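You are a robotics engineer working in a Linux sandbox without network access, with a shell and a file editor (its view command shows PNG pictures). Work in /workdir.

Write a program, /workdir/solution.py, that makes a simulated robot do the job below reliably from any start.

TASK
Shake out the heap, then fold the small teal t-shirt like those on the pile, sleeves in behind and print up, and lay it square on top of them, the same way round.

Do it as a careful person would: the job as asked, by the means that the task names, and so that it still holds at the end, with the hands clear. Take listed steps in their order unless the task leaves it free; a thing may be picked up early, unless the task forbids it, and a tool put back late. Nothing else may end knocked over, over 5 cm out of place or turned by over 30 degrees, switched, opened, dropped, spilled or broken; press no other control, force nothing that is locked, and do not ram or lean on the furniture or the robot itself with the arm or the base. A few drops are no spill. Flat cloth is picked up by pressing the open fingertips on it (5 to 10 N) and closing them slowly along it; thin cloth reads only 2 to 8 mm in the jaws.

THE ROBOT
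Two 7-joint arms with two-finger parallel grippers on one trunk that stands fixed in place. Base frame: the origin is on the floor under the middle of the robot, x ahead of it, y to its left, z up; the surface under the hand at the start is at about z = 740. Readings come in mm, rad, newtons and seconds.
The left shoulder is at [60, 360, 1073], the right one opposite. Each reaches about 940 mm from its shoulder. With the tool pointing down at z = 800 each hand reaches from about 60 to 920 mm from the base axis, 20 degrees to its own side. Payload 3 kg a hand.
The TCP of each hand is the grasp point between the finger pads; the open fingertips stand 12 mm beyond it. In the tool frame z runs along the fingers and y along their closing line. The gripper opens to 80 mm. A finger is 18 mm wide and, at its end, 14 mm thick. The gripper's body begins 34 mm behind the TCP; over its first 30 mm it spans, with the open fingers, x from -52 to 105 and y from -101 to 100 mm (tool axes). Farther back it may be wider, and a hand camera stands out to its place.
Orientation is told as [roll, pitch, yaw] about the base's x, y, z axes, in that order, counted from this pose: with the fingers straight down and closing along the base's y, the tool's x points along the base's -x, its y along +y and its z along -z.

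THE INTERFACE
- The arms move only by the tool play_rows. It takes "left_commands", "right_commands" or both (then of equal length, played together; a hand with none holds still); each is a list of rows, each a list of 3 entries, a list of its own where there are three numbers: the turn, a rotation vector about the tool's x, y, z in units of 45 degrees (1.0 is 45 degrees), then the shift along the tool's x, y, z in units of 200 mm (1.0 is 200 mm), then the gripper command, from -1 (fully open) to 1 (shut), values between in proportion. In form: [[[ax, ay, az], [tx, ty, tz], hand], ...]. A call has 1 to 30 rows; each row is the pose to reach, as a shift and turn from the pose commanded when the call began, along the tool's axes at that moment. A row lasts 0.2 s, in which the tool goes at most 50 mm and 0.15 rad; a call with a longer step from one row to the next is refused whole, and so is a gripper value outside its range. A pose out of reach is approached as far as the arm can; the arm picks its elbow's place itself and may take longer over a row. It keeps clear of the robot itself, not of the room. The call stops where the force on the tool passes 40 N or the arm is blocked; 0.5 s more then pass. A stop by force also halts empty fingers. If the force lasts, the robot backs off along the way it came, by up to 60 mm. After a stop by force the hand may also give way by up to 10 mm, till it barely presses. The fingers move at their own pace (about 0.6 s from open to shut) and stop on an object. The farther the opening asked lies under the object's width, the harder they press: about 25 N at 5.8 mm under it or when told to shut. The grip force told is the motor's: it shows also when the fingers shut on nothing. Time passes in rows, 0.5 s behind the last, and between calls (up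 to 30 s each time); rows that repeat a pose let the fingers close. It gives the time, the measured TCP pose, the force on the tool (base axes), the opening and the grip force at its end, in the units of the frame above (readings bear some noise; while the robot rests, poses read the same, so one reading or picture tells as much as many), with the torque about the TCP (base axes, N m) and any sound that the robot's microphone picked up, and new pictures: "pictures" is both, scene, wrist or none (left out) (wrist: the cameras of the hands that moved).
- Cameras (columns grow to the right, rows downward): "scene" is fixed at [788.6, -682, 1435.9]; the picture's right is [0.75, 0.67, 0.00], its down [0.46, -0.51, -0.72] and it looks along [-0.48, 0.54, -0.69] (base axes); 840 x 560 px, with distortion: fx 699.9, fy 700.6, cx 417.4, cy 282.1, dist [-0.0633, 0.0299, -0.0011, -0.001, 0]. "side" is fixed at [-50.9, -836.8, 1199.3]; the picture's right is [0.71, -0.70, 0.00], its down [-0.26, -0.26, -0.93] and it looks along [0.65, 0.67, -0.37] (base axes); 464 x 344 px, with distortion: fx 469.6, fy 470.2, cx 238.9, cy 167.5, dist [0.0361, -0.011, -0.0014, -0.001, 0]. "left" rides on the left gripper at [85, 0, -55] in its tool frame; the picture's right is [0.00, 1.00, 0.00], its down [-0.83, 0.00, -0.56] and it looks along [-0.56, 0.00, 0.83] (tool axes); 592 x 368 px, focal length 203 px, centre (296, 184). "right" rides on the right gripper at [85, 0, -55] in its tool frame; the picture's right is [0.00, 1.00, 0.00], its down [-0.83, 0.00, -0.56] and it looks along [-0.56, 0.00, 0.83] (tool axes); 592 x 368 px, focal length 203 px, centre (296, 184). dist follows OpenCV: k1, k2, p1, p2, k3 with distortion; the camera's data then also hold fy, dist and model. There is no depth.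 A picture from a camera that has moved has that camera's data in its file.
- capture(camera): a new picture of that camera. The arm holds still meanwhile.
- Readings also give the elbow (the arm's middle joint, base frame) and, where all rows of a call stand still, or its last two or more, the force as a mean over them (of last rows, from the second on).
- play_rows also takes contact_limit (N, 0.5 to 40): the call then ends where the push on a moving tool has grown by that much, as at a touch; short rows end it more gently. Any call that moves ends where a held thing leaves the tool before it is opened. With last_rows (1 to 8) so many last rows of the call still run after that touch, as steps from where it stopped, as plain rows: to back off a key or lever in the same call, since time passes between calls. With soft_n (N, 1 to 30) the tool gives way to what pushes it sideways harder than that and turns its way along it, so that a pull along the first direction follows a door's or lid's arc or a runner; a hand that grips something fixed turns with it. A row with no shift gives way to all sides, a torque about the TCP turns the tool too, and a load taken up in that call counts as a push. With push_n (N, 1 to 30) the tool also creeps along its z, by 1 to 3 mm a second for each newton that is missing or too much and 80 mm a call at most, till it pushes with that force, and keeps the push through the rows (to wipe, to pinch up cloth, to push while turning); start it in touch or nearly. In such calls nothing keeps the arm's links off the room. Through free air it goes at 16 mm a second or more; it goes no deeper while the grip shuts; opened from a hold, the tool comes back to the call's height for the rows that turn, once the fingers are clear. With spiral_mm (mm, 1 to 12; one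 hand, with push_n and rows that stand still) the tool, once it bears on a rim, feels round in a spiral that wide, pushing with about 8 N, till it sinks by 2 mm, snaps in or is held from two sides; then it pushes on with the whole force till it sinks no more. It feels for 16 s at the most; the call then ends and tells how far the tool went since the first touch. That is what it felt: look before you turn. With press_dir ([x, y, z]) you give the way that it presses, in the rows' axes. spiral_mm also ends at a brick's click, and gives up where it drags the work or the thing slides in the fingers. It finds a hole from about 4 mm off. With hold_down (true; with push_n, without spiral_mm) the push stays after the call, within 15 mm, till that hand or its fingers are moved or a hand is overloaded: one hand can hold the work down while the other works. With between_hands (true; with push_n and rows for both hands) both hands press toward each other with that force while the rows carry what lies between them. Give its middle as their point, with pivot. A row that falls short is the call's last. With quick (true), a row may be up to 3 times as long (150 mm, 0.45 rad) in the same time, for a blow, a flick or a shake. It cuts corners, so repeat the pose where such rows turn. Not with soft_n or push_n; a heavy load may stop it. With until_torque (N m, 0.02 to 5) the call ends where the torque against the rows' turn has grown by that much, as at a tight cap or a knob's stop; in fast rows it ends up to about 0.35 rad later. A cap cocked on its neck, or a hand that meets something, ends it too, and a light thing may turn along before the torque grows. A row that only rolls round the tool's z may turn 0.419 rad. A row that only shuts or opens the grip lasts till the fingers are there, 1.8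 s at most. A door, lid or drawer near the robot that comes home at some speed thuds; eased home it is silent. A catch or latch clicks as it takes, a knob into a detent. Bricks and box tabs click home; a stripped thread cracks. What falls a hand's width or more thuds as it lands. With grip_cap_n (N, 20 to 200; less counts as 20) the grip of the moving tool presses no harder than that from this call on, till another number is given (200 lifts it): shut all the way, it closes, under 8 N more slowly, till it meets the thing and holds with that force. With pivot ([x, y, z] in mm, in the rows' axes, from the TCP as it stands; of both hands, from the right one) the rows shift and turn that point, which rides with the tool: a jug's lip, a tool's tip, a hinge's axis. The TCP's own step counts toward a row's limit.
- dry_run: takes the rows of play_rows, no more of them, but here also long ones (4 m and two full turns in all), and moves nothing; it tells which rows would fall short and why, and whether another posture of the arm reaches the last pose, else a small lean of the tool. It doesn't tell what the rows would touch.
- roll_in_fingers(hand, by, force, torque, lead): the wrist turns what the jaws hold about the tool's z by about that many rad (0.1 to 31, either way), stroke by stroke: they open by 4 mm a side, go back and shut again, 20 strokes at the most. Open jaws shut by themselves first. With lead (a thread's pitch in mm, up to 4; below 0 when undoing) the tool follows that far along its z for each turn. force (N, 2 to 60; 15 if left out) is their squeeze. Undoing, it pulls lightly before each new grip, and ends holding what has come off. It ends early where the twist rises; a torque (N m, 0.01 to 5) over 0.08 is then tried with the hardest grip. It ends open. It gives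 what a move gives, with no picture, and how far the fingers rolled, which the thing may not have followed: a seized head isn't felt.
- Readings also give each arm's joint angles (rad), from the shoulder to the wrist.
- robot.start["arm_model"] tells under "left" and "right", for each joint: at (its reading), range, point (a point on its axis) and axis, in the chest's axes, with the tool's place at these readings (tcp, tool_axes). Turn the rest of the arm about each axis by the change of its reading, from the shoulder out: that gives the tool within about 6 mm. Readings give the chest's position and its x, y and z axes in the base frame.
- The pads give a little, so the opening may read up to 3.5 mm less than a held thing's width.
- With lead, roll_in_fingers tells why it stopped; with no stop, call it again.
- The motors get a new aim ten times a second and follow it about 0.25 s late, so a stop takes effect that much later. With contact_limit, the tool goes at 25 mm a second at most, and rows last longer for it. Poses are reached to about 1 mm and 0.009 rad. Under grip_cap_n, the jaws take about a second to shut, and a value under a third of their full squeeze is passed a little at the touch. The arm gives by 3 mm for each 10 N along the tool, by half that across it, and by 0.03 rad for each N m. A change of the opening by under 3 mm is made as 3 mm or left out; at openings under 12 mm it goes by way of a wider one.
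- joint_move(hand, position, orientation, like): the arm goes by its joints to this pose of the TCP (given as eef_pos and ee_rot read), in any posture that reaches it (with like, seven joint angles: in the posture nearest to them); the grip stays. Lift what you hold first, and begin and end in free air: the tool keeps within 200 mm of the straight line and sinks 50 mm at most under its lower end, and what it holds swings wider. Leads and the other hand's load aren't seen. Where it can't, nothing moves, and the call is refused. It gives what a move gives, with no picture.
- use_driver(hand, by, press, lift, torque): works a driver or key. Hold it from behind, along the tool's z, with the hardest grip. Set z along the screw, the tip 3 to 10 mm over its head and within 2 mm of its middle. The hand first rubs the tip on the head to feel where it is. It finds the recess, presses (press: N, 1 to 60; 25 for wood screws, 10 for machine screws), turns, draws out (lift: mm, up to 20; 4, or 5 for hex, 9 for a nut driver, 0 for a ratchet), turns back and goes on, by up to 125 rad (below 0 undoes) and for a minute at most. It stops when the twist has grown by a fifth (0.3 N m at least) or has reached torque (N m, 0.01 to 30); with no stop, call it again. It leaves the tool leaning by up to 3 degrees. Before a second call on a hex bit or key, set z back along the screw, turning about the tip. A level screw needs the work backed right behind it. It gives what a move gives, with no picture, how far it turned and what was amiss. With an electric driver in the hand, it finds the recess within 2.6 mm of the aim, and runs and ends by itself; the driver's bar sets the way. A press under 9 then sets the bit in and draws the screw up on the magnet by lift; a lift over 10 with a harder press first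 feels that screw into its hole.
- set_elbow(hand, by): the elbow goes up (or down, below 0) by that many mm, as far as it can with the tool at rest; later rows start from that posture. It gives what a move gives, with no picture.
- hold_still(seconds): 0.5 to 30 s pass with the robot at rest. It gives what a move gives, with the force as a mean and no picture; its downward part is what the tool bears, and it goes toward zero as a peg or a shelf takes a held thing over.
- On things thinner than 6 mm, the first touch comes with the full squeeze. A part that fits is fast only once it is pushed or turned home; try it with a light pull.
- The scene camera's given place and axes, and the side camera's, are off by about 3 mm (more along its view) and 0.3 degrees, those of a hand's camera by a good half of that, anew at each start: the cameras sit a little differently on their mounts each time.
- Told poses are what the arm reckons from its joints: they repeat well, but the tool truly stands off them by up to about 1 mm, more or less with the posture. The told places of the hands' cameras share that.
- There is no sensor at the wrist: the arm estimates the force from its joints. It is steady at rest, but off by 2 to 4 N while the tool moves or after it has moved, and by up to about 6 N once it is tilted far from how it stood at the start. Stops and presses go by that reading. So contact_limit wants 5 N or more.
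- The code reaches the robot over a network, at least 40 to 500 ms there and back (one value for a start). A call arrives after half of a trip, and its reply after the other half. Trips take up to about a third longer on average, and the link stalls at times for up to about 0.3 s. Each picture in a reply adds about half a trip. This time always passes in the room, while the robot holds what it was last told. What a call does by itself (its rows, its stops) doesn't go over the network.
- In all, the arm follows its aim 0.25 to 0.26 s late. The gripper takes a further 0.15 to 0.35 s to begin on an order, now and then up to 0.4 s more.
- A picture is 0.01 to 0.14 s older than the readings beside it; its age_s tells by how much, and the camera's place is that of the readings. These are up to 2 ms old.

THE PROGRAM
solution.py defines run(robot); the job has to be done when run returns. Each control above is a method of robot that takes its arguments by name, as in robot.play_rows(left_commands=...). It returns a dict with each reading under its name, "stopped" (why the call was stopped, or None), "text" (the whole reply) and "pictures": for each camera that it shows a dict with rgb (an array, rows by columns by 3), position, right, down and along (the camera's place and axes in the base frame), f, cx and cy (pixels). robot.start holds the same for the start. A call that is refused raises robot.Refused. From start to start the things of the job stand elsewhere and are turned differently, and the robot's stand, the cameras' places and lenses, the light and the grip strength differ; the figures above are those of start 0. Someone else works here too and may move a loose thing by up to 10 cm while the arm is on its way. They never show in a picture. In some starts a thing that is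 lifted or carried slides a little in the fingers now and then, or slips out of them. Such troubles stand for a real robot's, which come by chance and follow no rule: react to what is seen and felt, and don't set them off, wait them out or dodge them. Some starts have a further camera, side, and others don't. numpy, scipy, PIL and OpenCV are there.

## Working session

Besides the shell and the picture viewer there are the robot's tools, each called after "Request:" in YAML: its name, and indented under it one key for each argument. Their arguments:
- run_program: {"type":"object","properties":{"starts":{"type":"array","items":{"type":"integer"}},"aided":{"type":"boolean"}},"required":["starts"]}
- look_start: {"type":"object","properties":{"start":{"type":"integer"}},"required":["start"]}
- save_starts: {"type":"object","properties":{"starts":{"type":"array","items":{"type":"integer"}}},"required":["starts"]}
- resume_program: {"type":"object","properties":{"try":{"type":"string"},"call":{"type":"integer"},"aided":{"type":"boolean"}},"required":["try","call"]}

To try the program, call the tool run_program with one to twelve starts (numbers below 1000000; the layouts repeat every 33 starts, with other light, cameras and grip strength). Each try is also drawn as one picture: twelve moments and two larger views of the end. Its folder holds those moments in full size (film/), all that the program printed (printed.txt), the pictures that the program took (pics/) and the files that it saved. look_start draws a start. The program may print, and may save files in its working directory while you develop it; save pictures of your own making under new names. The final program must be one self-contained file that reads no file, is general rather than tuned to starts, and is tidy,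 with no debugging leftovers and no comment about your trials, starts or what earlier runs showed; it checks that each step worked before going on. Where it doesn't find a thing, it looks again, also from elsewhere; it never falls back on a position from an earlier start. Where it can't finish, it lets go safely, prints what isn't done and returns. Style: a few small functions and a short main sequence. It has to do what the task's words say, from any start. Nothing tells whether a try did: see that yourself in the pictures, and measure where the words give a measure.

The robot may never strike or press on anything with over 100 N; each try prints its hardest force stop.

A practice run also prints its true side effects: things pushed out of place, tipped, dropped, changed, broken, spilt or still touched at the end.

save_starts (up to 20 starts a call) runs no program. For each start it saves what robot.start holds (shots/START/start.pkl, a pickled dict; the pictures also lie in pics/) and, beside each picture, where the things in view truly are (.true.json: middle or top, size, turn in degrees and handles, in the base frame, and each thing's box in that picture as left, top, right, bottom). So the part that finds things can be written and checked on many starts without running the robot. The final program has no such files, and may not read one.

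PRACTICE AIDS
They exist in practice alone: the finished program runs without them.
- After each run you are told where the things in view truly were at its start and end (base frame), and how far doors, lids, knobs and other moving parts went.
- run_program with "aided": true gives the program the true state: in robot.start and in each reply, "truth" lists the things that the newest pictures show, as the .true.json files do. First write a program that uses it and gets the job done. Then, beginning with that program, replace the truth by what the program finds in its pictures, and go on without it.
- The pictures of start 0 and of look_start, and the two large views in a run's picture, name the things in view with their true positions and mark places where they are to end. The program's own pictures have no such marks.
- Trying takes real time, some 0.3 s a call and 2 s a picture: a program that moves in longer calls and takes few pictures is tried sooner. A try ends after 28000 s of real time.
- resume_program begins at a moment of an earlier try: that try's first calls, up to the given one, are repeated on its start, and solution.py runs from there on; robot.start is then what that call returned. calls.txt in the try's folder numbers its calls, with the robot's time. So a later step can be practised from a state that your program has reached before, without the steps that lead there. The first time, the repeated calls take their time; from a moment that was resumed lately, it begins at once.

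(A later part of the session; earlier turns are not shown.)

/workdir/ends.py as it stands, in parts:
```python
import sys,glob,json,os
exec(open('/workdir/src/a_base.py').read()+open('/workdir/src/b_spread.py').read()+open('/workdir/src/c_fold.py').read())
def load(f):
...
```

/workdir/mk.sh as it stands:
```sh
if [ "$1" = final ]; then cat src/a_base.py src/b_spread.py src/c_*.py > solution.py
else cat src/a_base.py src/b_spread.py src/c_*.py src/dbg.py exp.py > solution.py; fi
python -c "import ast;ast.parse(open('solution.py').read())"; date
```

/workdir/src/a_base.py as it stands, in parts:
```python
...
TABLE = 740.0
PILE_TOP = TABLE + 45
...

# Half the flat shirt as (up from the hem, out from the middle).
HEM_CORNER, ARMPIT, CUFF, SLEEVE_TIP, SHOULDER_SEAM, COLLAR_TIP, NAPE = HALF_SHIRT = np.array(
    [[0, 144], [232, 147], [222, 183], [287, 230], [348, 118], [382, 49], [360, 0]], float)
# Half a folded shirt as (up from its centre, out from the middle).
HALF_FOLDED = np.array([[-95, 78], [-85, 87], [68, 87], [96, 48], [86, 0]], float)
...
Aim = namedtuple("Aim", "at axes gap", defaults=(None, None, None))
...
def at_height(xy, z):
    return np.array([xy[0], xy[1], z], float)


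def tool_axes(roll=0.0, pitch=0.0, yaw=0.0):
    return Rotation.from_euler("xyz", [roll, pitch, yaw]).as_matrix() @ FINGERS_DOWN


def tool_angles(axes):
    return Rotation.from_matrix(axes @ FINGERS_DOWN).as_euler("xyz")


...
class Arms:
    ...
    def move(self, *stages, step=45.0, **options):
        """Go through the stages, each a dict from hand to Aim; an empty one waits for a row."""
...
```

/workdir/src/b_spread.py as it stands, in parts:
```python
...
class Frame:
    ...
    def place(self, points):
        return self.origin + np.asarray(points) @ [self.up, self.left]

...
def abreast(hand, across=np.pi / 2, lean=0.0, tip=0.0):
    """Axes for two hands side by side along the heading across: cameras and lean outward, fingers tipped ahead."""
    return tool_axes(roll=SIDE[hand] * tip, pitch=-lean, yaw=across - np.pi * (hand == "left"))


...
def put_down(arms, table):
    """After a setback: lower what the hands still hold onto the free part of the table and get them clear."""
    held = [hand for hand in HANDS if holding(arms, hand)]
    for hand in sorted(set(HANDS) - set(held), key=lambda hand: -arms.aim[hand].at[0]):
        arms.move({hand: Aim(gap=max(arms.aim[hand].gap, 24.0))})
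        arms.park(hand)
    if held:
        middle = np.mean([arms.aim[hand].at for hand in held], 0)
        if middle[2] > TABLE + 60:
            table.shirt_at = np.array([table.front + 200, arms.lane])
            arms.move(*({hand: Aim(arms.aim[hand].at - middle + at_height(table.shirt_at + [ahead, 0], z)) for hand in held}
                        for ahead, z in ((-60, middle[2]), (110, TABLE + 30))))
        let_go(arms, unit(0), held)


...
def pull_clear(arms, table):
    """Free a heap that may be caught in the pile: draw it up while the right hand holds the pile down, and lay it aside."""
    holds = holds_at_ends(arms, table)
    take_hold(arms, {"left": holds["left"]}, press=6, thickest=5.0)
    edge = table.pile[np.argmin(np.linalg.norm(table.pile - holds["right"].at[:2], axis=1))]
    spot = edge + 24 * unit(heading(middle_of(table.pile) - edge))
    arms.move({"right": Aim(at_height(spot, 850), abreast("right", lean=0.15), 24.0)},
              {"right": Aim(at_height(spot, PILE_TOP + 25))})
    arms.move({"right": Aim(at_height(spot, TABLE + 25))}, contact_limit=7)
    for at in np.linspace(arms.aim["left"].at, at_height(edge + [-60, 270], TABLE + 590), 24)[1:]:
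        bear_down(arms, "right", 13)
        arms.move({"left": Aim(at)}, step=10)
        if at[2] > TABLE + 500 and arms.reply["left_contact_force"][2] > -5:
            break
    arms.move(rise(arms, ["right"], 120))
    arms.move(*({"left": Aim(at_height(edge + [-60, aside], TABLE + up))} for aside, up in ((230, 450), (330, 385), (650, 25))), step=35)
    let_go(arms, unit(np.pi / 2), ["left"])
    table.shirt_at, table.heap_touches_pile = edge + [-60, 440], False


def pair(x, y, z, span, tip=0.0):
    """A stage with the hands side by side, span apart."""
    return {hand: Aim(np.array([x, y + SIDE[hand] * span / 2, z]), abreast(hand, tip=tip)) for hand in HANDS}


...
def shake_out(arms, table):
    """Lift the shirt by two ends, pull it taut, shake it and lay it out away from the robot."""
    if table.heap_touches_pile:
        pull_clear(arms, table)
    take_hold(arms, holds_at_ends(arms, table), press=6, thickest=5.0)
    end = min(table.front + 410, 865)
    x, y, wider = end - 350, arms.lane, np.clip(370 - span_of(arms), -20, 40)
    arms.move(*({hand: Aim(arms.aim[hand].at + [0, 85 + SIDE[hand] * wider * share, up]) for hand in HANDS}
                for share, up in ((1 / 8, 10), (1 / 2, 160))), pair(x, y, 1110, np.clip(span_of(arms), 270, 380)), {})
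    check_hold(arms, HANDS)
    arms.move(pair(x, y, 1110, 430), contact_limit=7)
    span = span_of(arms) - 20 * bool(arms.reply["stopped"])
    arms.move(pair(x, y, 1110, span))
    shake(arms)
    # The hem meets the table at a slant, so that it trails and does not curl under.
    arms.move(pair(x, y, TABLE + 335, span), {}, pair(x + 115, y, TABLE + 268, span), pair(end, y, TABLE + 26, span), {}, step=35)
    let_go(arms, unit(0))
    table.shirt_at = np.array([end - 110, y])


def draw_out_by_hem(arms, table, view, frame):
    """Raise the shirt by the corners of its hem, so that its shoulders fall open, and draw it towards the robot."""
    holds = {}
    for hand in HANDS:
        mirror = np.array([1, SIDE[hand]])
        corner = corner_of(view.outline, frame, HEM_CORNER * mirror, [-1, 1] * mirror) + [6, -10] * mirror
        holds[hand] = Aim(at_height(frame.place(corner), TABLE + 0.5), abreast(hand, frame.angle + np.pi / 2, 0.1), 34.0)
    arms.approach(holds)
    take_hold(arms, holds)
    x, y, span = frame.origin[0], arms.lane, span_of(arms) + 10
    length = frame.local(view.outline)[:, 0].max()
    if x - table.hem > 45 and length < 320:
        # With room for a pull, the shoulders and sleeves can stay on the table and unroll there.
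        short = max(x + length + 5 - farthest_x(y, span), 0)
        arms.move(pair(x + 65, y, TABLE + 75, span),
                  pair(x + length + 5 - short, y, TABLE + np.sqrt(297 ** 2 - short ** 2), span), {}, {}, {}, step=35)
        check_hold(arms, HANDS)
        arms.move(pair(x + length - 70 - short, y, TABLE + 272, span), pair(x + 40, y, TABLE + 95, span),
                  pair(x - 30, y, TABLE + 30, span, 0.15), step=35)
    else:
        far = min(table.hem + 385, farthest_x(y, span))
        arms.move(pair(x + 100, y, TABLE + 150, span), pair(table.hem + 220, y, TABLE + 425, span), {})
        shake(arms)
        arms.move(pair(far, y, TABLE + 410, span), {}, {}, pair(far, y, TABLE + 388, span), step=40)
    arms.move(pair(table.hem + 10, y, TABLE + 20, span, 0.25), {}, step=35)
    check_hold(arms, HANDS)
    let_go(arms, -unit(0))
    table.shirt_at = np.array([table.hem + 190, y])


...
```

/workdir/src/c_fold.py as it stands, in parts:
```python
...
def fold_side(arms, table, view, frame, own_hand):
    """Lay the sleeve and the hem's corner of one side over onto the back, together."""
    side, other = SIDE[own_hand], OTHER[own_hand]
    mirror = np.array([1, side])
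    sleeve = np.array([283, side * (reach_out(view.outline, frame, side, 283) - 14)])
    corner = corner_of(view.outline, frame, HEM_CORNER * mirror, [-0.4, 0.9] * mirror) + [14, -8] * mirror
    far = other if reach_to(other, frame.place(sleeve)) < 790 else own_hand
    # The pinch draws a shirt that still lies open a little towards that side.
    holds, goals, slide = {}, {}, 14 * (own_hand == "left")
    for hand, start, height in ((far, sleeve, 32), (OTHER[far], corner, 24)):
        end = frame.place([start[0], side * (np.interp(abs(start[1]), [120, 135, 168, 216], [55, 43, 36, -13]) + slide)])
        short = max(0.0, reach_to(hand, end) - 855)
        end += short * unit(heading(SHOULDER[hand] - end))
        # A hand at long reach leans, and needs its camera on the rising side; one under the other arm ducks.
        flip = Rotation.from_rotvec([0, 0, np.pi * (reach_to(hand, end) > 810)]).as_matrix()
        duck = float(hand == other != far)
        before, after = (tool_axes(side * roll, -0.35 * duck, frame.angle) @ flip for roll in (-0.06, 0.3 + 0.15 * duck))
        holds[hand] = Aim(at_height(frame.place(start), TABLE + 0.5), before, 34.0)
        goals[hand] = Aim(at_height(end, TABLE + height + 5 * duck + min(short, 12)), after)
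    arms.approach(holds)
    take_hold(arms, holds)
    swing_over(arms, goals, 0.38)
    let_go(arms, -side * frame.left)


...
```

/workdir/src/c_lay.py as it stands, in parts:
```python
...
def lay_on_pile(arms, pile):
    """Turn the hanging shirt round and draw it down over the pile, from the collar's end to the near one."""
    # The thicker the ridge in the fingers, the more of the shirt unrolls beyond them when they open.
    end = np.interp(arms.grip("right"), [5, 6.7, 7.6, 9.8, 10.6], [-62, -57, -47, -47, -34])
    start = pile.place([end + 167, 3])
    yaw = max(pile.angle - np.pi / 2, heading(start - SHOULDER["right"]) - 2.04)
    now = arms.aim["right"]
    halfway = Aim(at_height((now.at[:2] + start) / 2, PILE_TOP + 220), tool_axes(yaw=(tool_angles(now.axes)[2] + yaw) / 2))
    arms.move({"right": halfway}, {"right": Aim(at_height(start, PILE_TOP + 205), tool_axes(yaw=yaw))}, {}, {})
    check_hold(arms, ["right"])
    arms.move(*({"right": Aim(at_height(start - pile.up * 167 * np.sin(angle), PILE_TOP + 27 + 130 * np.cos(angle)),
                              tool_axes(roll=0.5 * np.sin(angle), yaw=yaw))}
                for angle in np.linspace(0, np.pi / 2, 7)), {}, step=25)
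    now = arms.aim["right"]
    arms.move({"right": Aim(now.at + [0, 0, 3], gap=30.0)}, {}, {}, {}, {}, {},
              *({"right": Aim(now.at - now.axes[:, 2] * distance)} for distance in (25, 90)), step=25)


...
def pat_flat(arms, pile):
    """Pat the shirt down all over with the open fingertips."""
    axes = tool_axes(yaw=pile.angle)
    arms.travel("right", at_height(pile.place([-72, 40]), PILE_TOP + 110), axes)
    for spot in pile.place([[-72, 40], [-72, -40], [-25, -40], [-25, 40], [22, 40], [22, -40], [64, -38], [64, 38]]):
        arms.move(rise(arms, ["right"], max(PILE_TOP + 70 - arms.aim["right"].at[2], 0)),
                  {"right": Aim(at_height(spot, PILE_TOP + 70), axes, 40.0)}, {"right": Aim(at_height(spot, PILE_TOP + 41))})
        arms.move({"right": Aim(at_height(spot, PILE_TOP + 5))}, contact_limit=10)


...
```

```bash
cd /workdir && python - <<'E'
def sub(p,pairs):
    s=open(p).read()
    for a,b in pairs:
        assert s.count(a)==1,(p,a)
        s=s.replace(a,b)
    open(p,'w').write(s)
sub('src/a_base.py',[('''# Half the flat shirt as (up from the hem, out from the middle).
HEM_CORNER, ARMPIT, CUFF, SLEEVE_TIP, SHOULDER_SEAM, COLLAR_TIP, NAPE = HALF_SHIRT = np.array(
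    [[0, 144], [232, 147], [222, 183], [287, 230], [348, 118], [382, 49], [360, 0]], float)
''','''# Half the flat shirt as (up from the hem, out from the middle): hem, armpit, cuff, sleeve, shoulder, collar, nape.
HALF_SHIRT = np.array([[0, 144], [232, 147], [222, 183], [287, 230], [348, 118], [382, 49], [360, 0]], float)
HEM_CORNER = HALF_SHIRT[0]
''')])
sub('src/b_spread.py',[
('''            arms.move(*({hand: Aim(arms.aim[hand].at - middle + at_height(table.shirt_at + [ahead, 0], z)) for hand in held}
                        for ahead, z in ((-60, middle[2]), (110, TABLE + 30))))
''','''            way = at_height(table.shirt_at - [60, 0], middle[2]), at_height(table.shirt_at + [110, 0], TABLE + 30)
            arms.move(*({hand: Aim(arms.aim[hand].at - middle + at) for hand in held} for at in way))
'''),
('"""Free a heap that may be caught in the pile: draw it up while the right hand holds the pile down, and lay it aside."""',
 '"""Free a heap that may be caught in the pile: draw it up while the pile is held down, and lay it aside."""'),
('''    arms.move(*({"left": Aim(at_height(edge + [-60, aside], TABLE + up))} for aside, up in ((230, 450), (330, 385), (650, 25))), step=35)
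''','''    arms.move(*({"left": Aim(at_height(edge + [-60, aside], TABLE + up))}
                for aside, up in ((230, 450), (330, 385), (650, 25))), step=35)
'''),
('''    arms.move(pair(x, y, TABLE + 335, span), {}, pair(x + 115, y, TABLE + 268, span), pair(end, y, TABLE + 26, span), {}, step=35)
''','''    arms.move(pair(x, y, TABLE + 335, span), {}, pair(x + 115, y, TABLE + 268, span),
              pair(end, y, TABLE + 26, span), {}, step=35)
'''),
('''        holds[hand] = Aim(at_height(frame.place(corner), TABLE + 0.5), abreast(hand, frame.angle + np.pi / 2, 0.1), 34.0)
''','''        axes = abreast(hand, frame.angle + np.pi / 2, 0.1)
        holds[hand] = Aim(at_height(frame.place(corner), TABLE + 0.5), axes, 34.0)
'''),
])
sub('src/c_fold.py',[
('''        end = frame.place([start[0], side * (np.interp(abs(start[1]), [120, 135, 168, 216], [55, 43, 36, -13]) + slide)])
''','''        out = np.interp(abs(start[1]), [120, 135, 168, 216], [55, 43, 36, -13])
        end = frame.place([start[0], side * (out + slide)])
'''),
('''        before, after = (tool_axes(side * roll, -0.35 * duck, frame.angle) @ flip for roll in (-0.06, 0.3 + 0.15 * duck))
''','''        before = tool_axes(-0.06 * side, -0.35 * duck, frame.angle) @ flip
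        after = tool_axes((0.3 + 0.15 * duck) * side, -0.35 * duck, frame.angle) @ flip
'''),
])
sub('src/c_lay.py',[
('''    halfway = Aim(at_height((now.at[:2] + start) / 2, PILE_TOP + 220), tool_axes(yaw=(tool_angles(now.axes)[2] + yaw) / 2))
''','''    halfway = Aim(at_height((now.at[:2] + start) / 2, PILE_TOP + 220),
                  tool_axes(yaw=(tool_angles(now.axes)[2] + yaw) / 2))
'''),
('''                  {"right": Aim(at_height(spot, PILE_TOP + 70), axes, 40.0)}, {"right": Aim(at_height(spot, PILE_TOP + 41))})
''','''                  *({"right": Aim(at_height(spot, PILE_TOP + up), axes, 40.0)} for up in (70, 41)))
'''),
])
E
sh mk.sh final; awk 'length>120{print FILENAME": "FNR": "length}' solution.py; wc -l solution.py
```

```text
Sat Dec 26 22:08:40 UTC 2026
945 solution.py
```

Request:
run_program:
  starts: [340,312,313,314,315,316,317,318,319,320,321,322]

```text
start 340: the program ran to its end; ended at 264 s after 119 calls; force stops 0; side effects: none; picture: runs/093_start340/film.png
truly, at the start (base frame, mm): small teal t-shirt middle [446.0, -111.0, 774.0], its own corners (two of the hem, then the upper outer ends) [[546.0, -90.0, 743.0], [454.0, -77.0, 741.0], [385.0, -32.0, 744.0], [469.0, -210.0, 741.0]], the middle of its top edge [347.0, -141.0, 751.0], 23% lying open; folded teal t-shirt middle [517.0, -422.0, 774.0], turned -87.0 degrees; folded teal t-shirt middle [523.0, -417.0, 754.0], turned -90.0 degrees; shirt board middle [522.0, -418.0, 742.0], turned -89.0 degrees; flowered tea towel middle [854.0, -491.0, 760.0], its own corners [[974.0, -494.0, 741.0], [892.0, -438.0, 741.0], [738.0, -538.0, 741.0], [823.0, -437.0, 769.0]], 17% lying open; gift tray middle [922.0, 165.0, 755.0], turned -90.0 degrees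; wooden greeting tag middle [824.0, 415.0, 769.0], turned -90.0 degrees
truly, at the end (base frame, mm): small teal t-shirt middle [497.0, -425.0, 795.0], its own corners (two of the hem, then the upper outer ends) [[599.0, -383.0, 793.0], [597.0, -459.0, 792.0], [510.0, -391.0, 797.0], [502.0, -456.0, 793.0]], the middle of its top edge [597.0, -426.0, 792.0], 28% lying open; folded teal t-shirt middle [518.0, -422.0, 774.0], turned -87.0 degrees; folded teal t-shirt middle [523.0, -417.0, 754.0], turned -90.0 degrees; shirt board middle [522.0, -418.0, 742.0], turned -89.0 degrees

start 312: the program ran to its end; ended at 282 s after 132 calls; force stops 0; side effects: none; picture: runs/093_start312/film.png
truly, at the start (base frame, mm): small teal t-shirt middle [447.0, -481.0, 774.0], its own corners (two of the hem, then the upper outer ends) [[530.0, -422.0, 743.0], [441.0, -446.0, 741.0], [360.0, -432.0, 744.0], [507.0, -563.0, 741.0]], the middle of its top edge [368.0, -548.0, 751.0], 23% lying open; folded teal t-shirt middle [460.0, -734.0, 774.0], turned -94.0 degrees; folded teal t-shirt middle [465.0, -729.0, 754.0], turned -97.0 degrees; shirt board middle [465.0, -730.0, 742.0], turned -96.0 degrees
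truly, at the end (base frame, mm): small teal t-shirt middle [448.0, -737.0, 795.0], its own corners (two of the hem, then the upper outer ends) [[550.0, -714.0, 793.0], [531.0, -815.0, 796.0], [463.0, -726.0, 795.0], [444.0, -775.0, 789.0]], the middle of its top edge [542.0, -755.0, 786.0], 30% lying open; folded teal t-shirt middle [460.0, -734.0, 774.0], turned -94.0 degrees; folded teal t-shirt middle [465.0, -729.0, 754.0], turned -97.0 degrees; shirt board middle [465.0, -730.0, 742.0], turned -96.0 degrees

start 313: the program ran to its end; ended at 310 s after 131 calls; force stops 0; side effects: none; picture: runs/093_start313/film.png
truly, at the start (base frame, mm): small teal t-shirt middle [737.0, -220.0, 774.0], its own corners (two of the hem, then the upper outer ends) [[824.0, -166.0, 743.0], [733.0, -185.0, 741.0], [653.0, -166.0, 744.0], [793.0, -305.0, 741.0]], the middle of its top edge [655.0, -282.0, 751.0], 23% lying open
truly, at the end (base frame, mm): small teal t-shirt middle [688.0, -498.0, 796.0], its own corners (two of the hem, then the upper outer ends) [[757.0, -419.0, 790.0], [798.0, -499.0, 791.0], [685.0, -488.0, 806.0], [680.0, -508.0, 796.0]], the middle of its top edge [780.0, -468.0, 788.0], 29% lying open; folded teal t-shirt middle [700.0, -492.0, 774.0], turned -65.0 degrees; folded teal t-shirt middle [702.0, -482.0, 754.0], turned -68.0 degrees; shirt board middle [703.0, -487.0, 742.0], turned -67.0 degrees

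start 314: the program ran to its end; ended at 268 s after 119 calls; force stops 0; side effects: none; picture: runs/093_start314/film.png
truly, at the start (base frame, mm): small teal t-shirt middle [400.0, -168.0, 774.0], its own corners (two of the hem, then the upper outer ends) [[492.0, -125.0, 743.0], [400.0, -132.0, 741.0], [323.0, -104.0, 744.0], [444.0, -259.0, 741.0]], the middle of its top edge [310.0, -219.0, 751.0], 23% lying open; folded teal t-shirt middle [499.0, -430.0, 774.0], turned -82.0 degrees; folded teal t-shirt middle [504.0, -421.0, 754.0], turned -84.0 degrees; shirt board middle [503.0, -426.0, 742.0], turned -83.0 degrees; flowered tea towel middle [804.0, -541.0, 760.0], its own corners [[924.0, -544.0, 741.0], [842.0, -488.0, 741.0], [688.0, -588.0, 741.0], [773.0, -487.0, 769.0]], 17% lying open
truly, at the end (base frame, mm): small teal t-shirt middle [491.0, -432.0, 796.0], its own corners (two of the hem, then the upper outer ends) [[586.0, -374.0, 792.0], [600.0, -464.0, 788.0], [494.0, -394.0, 798.0], [489.0, -465.0, 796.0]], the middle of its top edge [585.0, -413.0, 790.0], 27% lying open; folded teal t-shirt middle [499.0, -430.0, 774.0], turned -82.0 degrees; folded teal t-shirt middle [504.0, -421.0, 754.0], turned -84.0 degrees; shirt board middle [503.0, -426.0, 742.0], turned -83.0 degrees

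start 315: the program ran to its end; ended at 273 s after 122 calls; force stops 0; side effects: none; picture: runs/093_start315/film.png
truly, at the start (base frame, mm): small teal t-shirt middle [693.0, -97.0, 774.0], its own corners (two of the hem, then the upper outer ends) [[789.0, -63.0, 743.0], [696.0, -62.0, 741.0], [622.0, -26.0, 744.0], [729.0, -192.0, 741.0]], the middle of its top edge [599.0, -140.0, 751.0], 23% lying open; folded teal t-shirt middle [819.0, -377.0, 774.0], turned -105.0 degrees; folded teal t-shirt middle [823.0, -374.0, 754.0], turned -107.0 degrees; shirt board middle [825.0, -375.0, 742.0], turned -106.0 degrees
truly, at the end (base frame, mm): small teal t-shirt middle [815.0, -368.0, 796.0], its own corners (two of the hem, then the upper outer ends) [[919.0, -358.0, 791.0], [906.0, -427.0, 786.0], [834.0, -330.0, 798.0], [813.0, -403.0, 791.0]], the middle of its top edge [909.0, -396.0, 796.0], 27% lying open

start 316: the program ran to its end; ended at 278 s after 121 calls; force stops 0; side effects: none; picture: runs/093_start316/film.png
truly, at the start (base frame, mm): small teal t-shirt middle [644.0, -130.0, 774.0], its own corners (two of the hem, then the upper outer ends) [[735.0, -83.0, 743.0], [643.0, -94.0, 741.0], [565.0, -69.0, 744.0], [692.0, -219.0, 741.0]], the middle of its top edge [557.0, -185.0, 751.0], 23% lying open; folded teal t-shirt middle [611.0, -417.0, 774.0], turned -120.0 degrees; folded teal t-shirt middle [613.0, -413.0, 754.0], turned -122.0 degrees; shirt board middle [617.0, -416.0, 742.0], turned -121.0 degrees
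truly, at the end (base frame, mm): small teal t-shirt middle [606.0, -414.0, 796.0], its own corners (two of the hem, then the upper outer ends) [[698.0, -438.0, 793.0], [675.0, -499.0, 795.0], [623.0, -399.0, 796.0], [589.0, -453.0, 797.0]], the middle of its top edge [690.0, -473.0, 789.0], 28% lying open; folded teal t-shirt middle [611.0, -417.0, 774.0], turned -120.0 degrees; folded teal t-shirt middle [613.0, -413.0, 754.0], turned -122.0 degrees; shirt board middle [617.0, -416.0, 742.0], turned -121.0 degrees

start 317: the program ran to its end; ended at 279 s after 119 calls; force stops 0; side effects: none; picture: runs/093_start317/film.png
truly, at the start (base frame, mm): small teal t-shirt middle [630.0, -130.0, 774.0], its own corners (two of the hem, then the upper outer ends) [[715.0, -74.0, 743.0], [625.0, -95.0, 741.0], [545.0, -78.0, 744.0], [687.0, -214.0, 741.0]], the middle of its top edge [549.0, -194.0, 751.0], 23% lying open; folded teal t-shirt middle [679.0, -405.0, 774.0], turned -101.0 degrees; folded teal t-shirt middle [683.0, -401.0, 754.0], turned -104.0 degrees; shirt board middle [684.0, -402.0, 742.0], turned -102.0 degrees
truly, at the end (base frame, mm): small teal t-shirt middle [666.0, -402.0, 796.0], its own corners (two of the hem, then the upper outer ends) [[785.0, -374.0, 792.0], [756.0, -491.0, 795.0], [685.0, -379.0, 797.0], [655.0, -433.0, 790.0]], the middle of its top edge [756.0, -409.0, 794.0], 28% lying open; folded teal t-shirt middle [679.0, -405.0, 774.0], turned -101.0 degrees; folded teal t-shirt middle [683.0, -401.0, 754.0], turned -104.0 degrees; shirt board middle [685.0, -402.0, 742.0], turned -102.0 degrees

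start 318: the program ran to its end; ended at 255 s after 119 calls; force stops 0; side effects: none; picture: runs/093_start318/film.png
truly, at the start (base frame, mm): small teal t-shirt middle [508.0, -84.0, 774.0], its own corners (two of the hem, then the upper outer ends) [[595.0, -30.0, 743.0], [504.0, -49.0, 741.0], [424.0, -31.0, 744.0], [564.0, -169.0, 741.0]], the middle of its top edge [426.0, -146.0, 751.0], 23% lying open; folded teal t-shirt middle [575.0, -337.0, 774.0], turned -94.0 degrees; folded teal t-shirt middle [581.0, -332.0, 754.0], turned -96.0 degrees; shirt board middle [581.0, -334.0, 742.0], turned -95.0 degrees
truly, at the end (base frame, mm): small teal t-shirt middle [566.0, -332.0, 795.0], its own corners (two of the hem, then the upper outer ends) [[682.0, -290.0, 787.0], [650.0, -411.0, 797.0], [573.0, -302.0, 799.0], [558.0, -366.0, 794.0]], the middle of its top edge [661.0, -341.0, 791.0], 28% lying open; folded teal t-shirt middle [576.0, -337.0, 774.0], turned -94.0 degrees; folded teal t-shirt middle [581.0, -332.0, 754.0], turned -96.0 degrees; shirt board middle [581.0, -334.0, 742.0], turned -95.0 degrees

start 319: the program ran to its end; ended at 274 s after 132 calls; force stops 0; side effects: none; picture: runs/093_start319/film.png
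truly, at the start (base frame, mm): small teal t-shirt middle [505.0, -82.0, 774.0], its own corners (two of the hem, then the upper outer ends) [[589.0, -24.0, 743.0], [499.0, -47.0, 741.0], [418.0, -32.0, 744.0], [564.0, -165.0, 741.0]], the middle of its top edge [425.0, -147.0, 751.0], 23% lying open; folded teal t-shirt middle [510.0, -351.0, 774.0], turned -104.0 degrees; folded teal t-shirt middle [515.0, -348.0, 754.0], turned -106.0 degrees; shirt board middle [516.0, -349.0, 742.0], turned -105.0 degrees; wooden greeting tag middle [774.0, 465.0, 769.0], turned -90.0 degrees; gift tray middle [872.0, 215.0, 755.0], turned -90.0 degrees
truly, at the end (base frame, mm): small teal t-shirt middle [503.0, -348.0, 797.0], its own corners (two of the hem, then the upper outer ends) [[619.0, -338.0, 791.0], [570.0, -403.0, 786.0], [515.0, -315.0, 801.0], [480.0, -369.0, 792.0]], the middle of its top edge [589.0, -373.0, 793.0], 26% lying open; folded teal t-shirt middle [511.0, -351.0, 774.0], turned -104.0 degrees; folded teal t-shirt middle [515.0, -348.0, 754.0], turned -106.0 degrees; shirt board middle [516.0, -349.0, 742.0], turned -105.0 degrees

start 320: the program ran to its end; ended at 280 s after 119 calls; force stops 0; side effects: none; picture: runs/093_start320/film.png
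truly, at the start (base frame, mm): small teal t-shirt middle [511.0, -203.0, 774.0], its own corners (two of the hem, then the upper outer ends) [[607.0, -169.0, 743.0], [514.0, -168.0, 741.0], [440.0, -133.0, 744.0], [546.0, -298.0, 741.0]], the middle of its top edge [417.0, -246.0, 751.0], 23% lying open; folded teal t-shirt middle [390.0, -425.0, 774.0], turned -88.0 degrees; folded teal t-shirt middle [396.0, -420.0, 754.0], turned -91.0 degrees; shirt board middle [395.0, -421.0, 742.0], turned -89.0 degrees
truly, at the end (base frame, mm): small teal t-shirt middle [380.0, -425.0, 796.0], its own corners (two of the hem, then the upper outer ends) [[468.0, -386.0, 791.0], [474.0, -473.0, 792.0], [401.0, -395.0, 800.0], [382.0, -460.0, 794.0]], the middle of its top edge [478.0, -425.0, 786.0], 29% lying open; folded teal t-shirt middle [393.0, -423.0, 774.0], turned -88.0 degrees; folded teal t-shirt middle [398.0, -418.0, 754.0], turned -91.0 degrees; shirt board middle [396.0, -421.0, 742.0], turned -89.0 degrees

start 321: the program ran to its end; ended at 268 s after 121 calls; force stops 0; side effects: none; picture: runs/093_start321/film.png
truly, at the start (base frame, mm): small teal t-shirt middle [647.0, -108.0, 774.0], its own corners (two of the hem, then the upper outer ends) [[742.0, -71.0, 743.0], [650.0, -72.0, 741.0], [574.0, -40.0, 744.0], [686.0, -202.0, 741.0]], the middle of its top edge [555.0, -154.0, 751.0], 24% lying open; folded teal t-shirt middle [596.0, -381.0, 774.0], turned -80.0 degrees; folded teal t-shirt middle [601.0, -371.0, 754.0], turned -82.0 degrees; shirt board middle [600.0, -376.0, 742.0], turned -81.0 degrees
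truly, at the end (base frame, mm): small teal t-shirt middle [577.0, -389.0, 795.0], its own corners (two of the hem, then the upper outer ends) [[672.0, -343.0, 789.0], [689.0, -442.0, 798.0], [572.0, -368.0, 801.0], [582.0, -428.0, 791.0]], the middle of its top edge [676.0, -379.0, 789.0], 28% lying open; folded teal t-shirt middle [597.0, -381.0, 774.0], turned -80.0 degrees; folded teal t-shirt middle [601.0, -371.0, 754.0], turned -82.0 degrees; shirt board middle [601.0, -376.0, 742.0], turned -81.0 degrees

start 322: the program ran to its end; ended at 320 s after 141 calls; force stops 0; side effects: none; picture: runs/093_start322/film.png
truly, at the start (base frame, mm): small teal t-shirt middle [677.0, -170.0, 774.0], its own corners (two of the hem, then the upper outer ends) [[770.0, -128.0, 743.0], [677.0, -134.0, 741.0], [600.0, -106.0, 744.0], [720.0, -261.0, 741.0]], the middle of its top edge [587.0, -221.0, 751.0], 23% lying open; folded teal t-shirt middle [648.0, -491.0, 774.0], turned -71.0 degrees; folded teal t-shirt middle [651.0, -481.0, 754.0], turned -74.0 degrees; shirt board middle [652.0, -486.0, 742.0], turned -73.0 degrees
truly, at the end (base frame, mm): small teal t-shirt middle [639.0, -497.0, 797.0], its own corners (two of the hem, then the upper outer ends) [[718.0, -437.0, 790.0], [751.0, -527.0, 792.0], [646.0, -499.0, 800.0], [647.0, -519.0, 794.0]], the middle of its top edge [729.0, -469.0, 788.0], 28% lying open; folded teal t-shirt middle [648.0, -492.0, 774.0], turned -71.0 degrees; folded teal t-shirt middle [651.0, -481.0, 754.0], turned -74.0 degrees; shirt board middle [652.0, -486.0, 742.0], turned -73.0 degrees
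```

```bash
cd /workdir && python ends.py 093; cat runs/093_*/printed.txt
```

```text
312 15 looks 6 2 ext [-104. -108.] [103.  97.] moon [ 8. 14.]
313 16 looks 6 2 ext [-100.  -98.] [96. 87.] moon [4. 0.]
314 17 looks 5 2 ext [-97. -90.] [105.  88.] moon [1. 1.]
315 18 looks 5 2 ext [-98. -90.] [110.  93.] moon [13.  7.]
316 19 looks 5 2 ext [-95. -89.] [110.  88.] moon [12. -2.]
317 20 looks 5 2 ext [-101.  -94.] [97. 93.] moon [-2.  9.]
318 21 looks 5 2 ext [-98. -88.] [101.  94.] moon [ 1. 16.]
319 22 looks 6 2 ext [-92. -92.] [102.  92.] moon [5. 7.]
320 23 looks 5 2 ext [-101.  -94.] [101.  92.] moon [14.  5.]
321 24 looks 5 2 ext [-107.  -96.] [93. 86.] moon [-3.  5.]
322 25 looks 6 3 ext [-101.  -93.] [96. 93.] moon [7. 3.]
340 10 looks 5 2 ext [-106.  -94.] [92. 86.] moon [-3.  4.]
```

View /workdir/tmp/a.png

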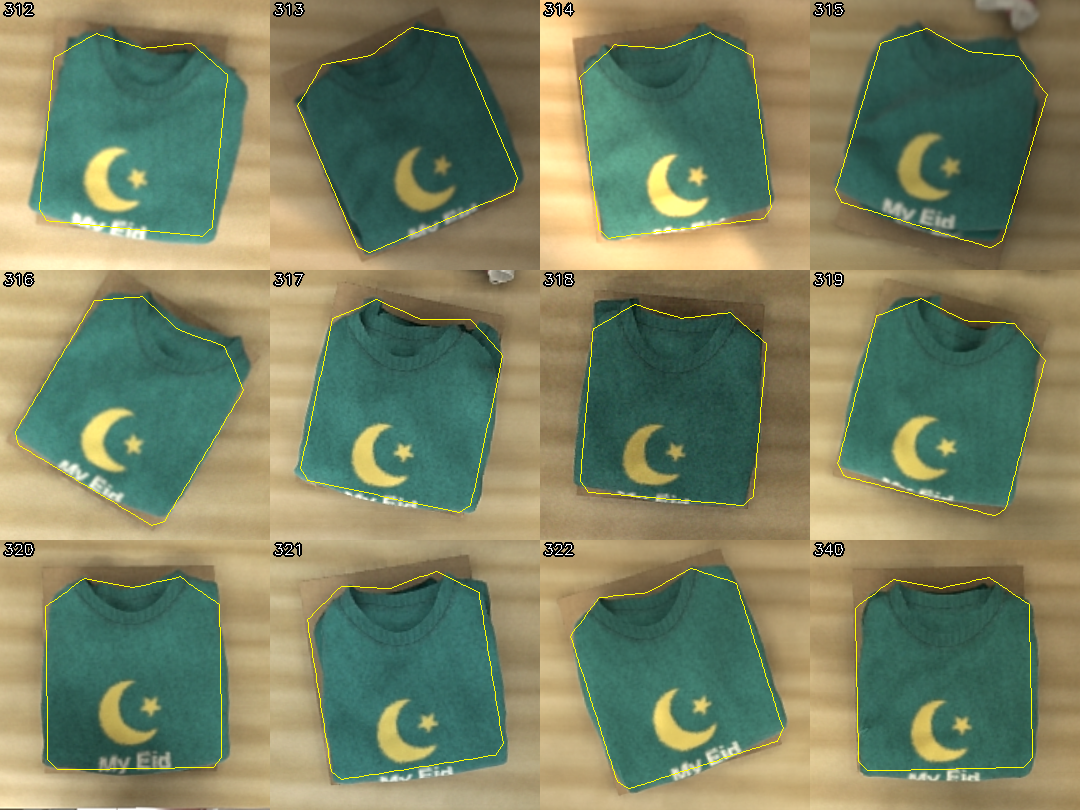

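```bash
cd /workdir && python ends.py steps 093_start312 093_start315 093_start318; ls runs/093_start312 runs/093_start312/film
```

```text
runs/093_start312:
calls.txt
film
film.png
pics
printed.txt
solution.py

runs/093_start312/film:
00_0s.png
01_20s.png
02_44s.png
03_62s.png
04_84s.png
05_102s.png
06_120s.png
07_146s.png
08_174s.png
09_205s.png
10_240s.png
11_282s.png
```

View /workdir/tmp/a.png

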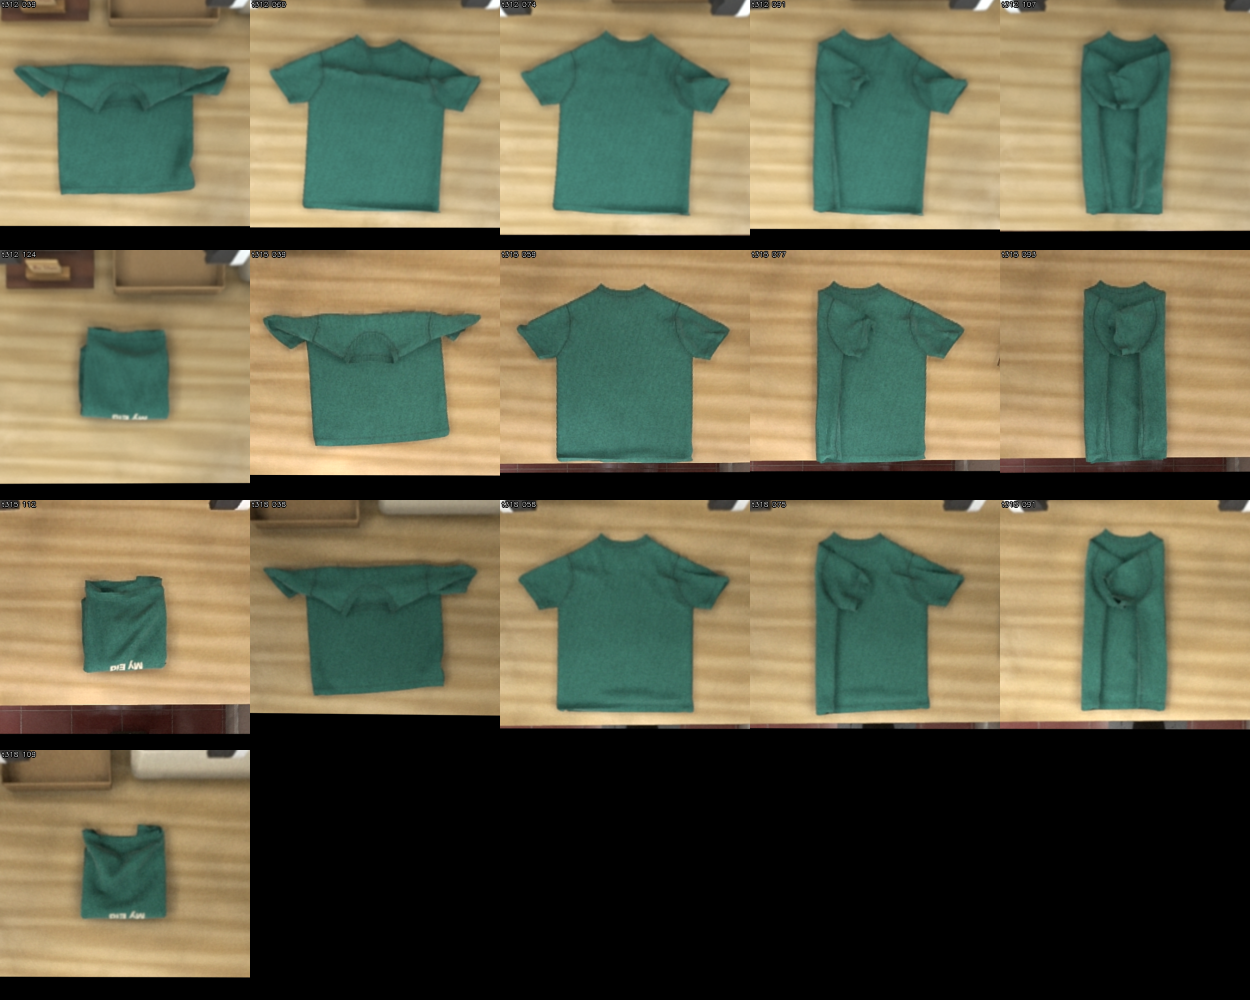

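View /workdir/runs/093_start312/film.png

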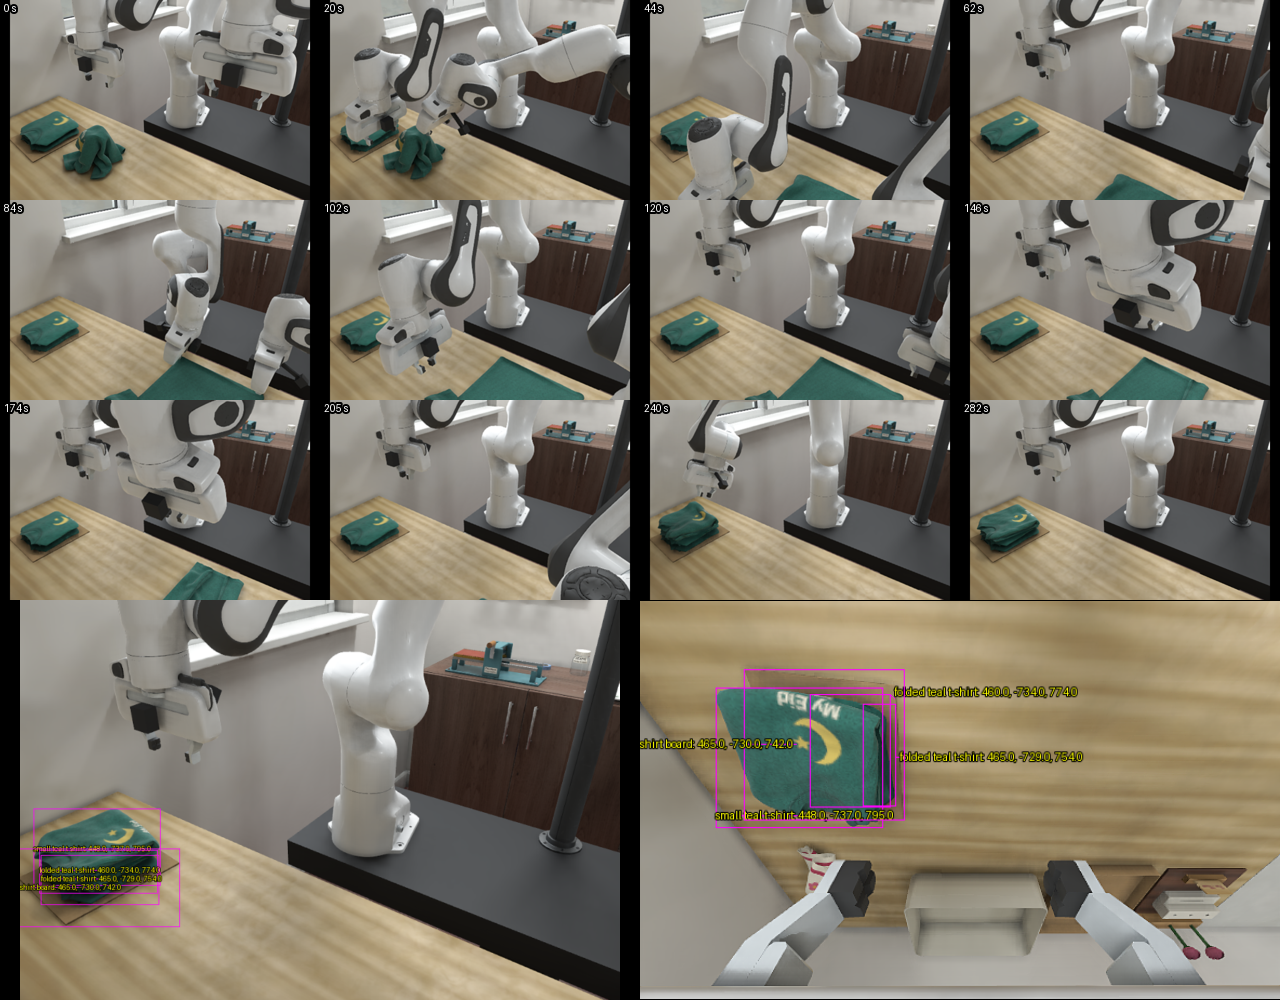

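```bash
cd /workdir && tail -8 runs/093_start312/calls.txt | cut -c1-160; cp solution.py old/solution_093.py; cat > solution.py <<'E'
def run(robot):
    t=robot.capture(camera="right").get("truth"); t=t.get('things') if isinstance(t,dict) else t
    for x in t:
        if 'shirt' in x['name']: print(x)
E
```

```text
125 272.2 s play_rows
126 273.2 s play_rows
127 275.0 s joint_move
128 276.6 s play_rows
129 276.7 s capture
130 278.0 s play_rows
131 279.2 s play_rows
132 281.6 s joint_move
```

Request:
resume_program:
  try: "093_start312"
  call: 128
  aided: true

```text
start 312: the program ran to its end; ended at 277 s after 1 calls; force stops 0; side effects: none; picture: runs/094_start312/film.png
truly, at the start (base frame, mm): small teal t-shirt middle [447.0, -481.0, 774.0], its own corners (two of the hem, then the upper outer ends) [[530.0, -422.0, 743.0], [441.0, -446.0, 741.0], [360.0, -432.0, 744.0], [507.0, -563.0, 741.0]], the middle of its top edge [368.0, -548.0, 751.0], 23% lying open; folded teal t-shirt middle [460.0, -734.0, 774.0], turned -94.0 degrees; folded teal t-shirt middle [465.0, -729.0, 754.0], turned -97.0 degrees; shirt board middle [465.0, -730.0, 742.0], turned -96.0 degrees
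truly, at the end (base frame, mm): small teal t-shirt middle [448.0, -737.0, 795.0], its own corners (two of the hem, then the upper outer ends) [[550.0, -714.0, 793.0], [531.0, -815.0, 796.0], [463.0, -726.0, 795.0], [444.0, -775.0, 789.0]], the middle of its top edge [542.0, -755.0, 786.0], 30% lying open; folded teal t-shirt middle [460.0, -734.0, 774.0], turned -94.0 degrees; folded teal t-shirt middle [465.0, -729.0, 754.0], turned -97.0 degrees; shirt board middle [465.0, -730.0, 742.0], turned -96.0 degrees; flowered tea towel middle [805.0, -841.0, 760.0], its own corners [[924.0, -844.0, 741.0], [843.0, -788.0, 741.0], [688.0, -888.0, 741.0], [773.0, -787.0, 769.0]], 17% lying open
{'name': 'small teal t-shirt', 'centre': [448.0, -737.0, 795.0], 'corners': [[357.0, -809.0, 804.0], [524.0, -836.0, 793.0], [555.0, -668.0, 797.0], [387.0, -631.0, 794.0]], 'top_z': 813.0, 'own_corners': [[550.0, -714.0, 793.0], [531.0, -815.0, 796.0], [463.0, -726.0, 795.0], [444.0, -775.0, 789.0]], 'lies_open': 0.3, 'neck': [542.0, -755.0, 786.0]}
{'name': 'folded teal t-shirt', 'centre': [460.0, -734.0, 774.0], 'size': [180.0, 199.0, 20.0], 'yaw': -94.0, 'tilt': 0, 'foot_top_z': [764.0, 785.0]}
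{'name': 'folded teal t-shirt', 'centre': [465.0, -729.0, 754.0], 'size': [180.0, 199.0, 20.0], 'yaw': -97.0, 'tilt': 0, 'foot_top_z': [741.0, 766.0]}
{'name': 'shirt board', 'centre': [465.0, -730.0, 742.0], 'size': [200.0, 240.0, 4.0], 'yaw': -96.0, 'tilt': 0, 'foot_top_z': [740.0, 744.0]}
```

```bash
cd /workdir && sh mk.sh final && cmp solution.py old/solution_093.py && echo same
```

```text
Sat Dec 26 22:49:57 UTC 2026
same
```

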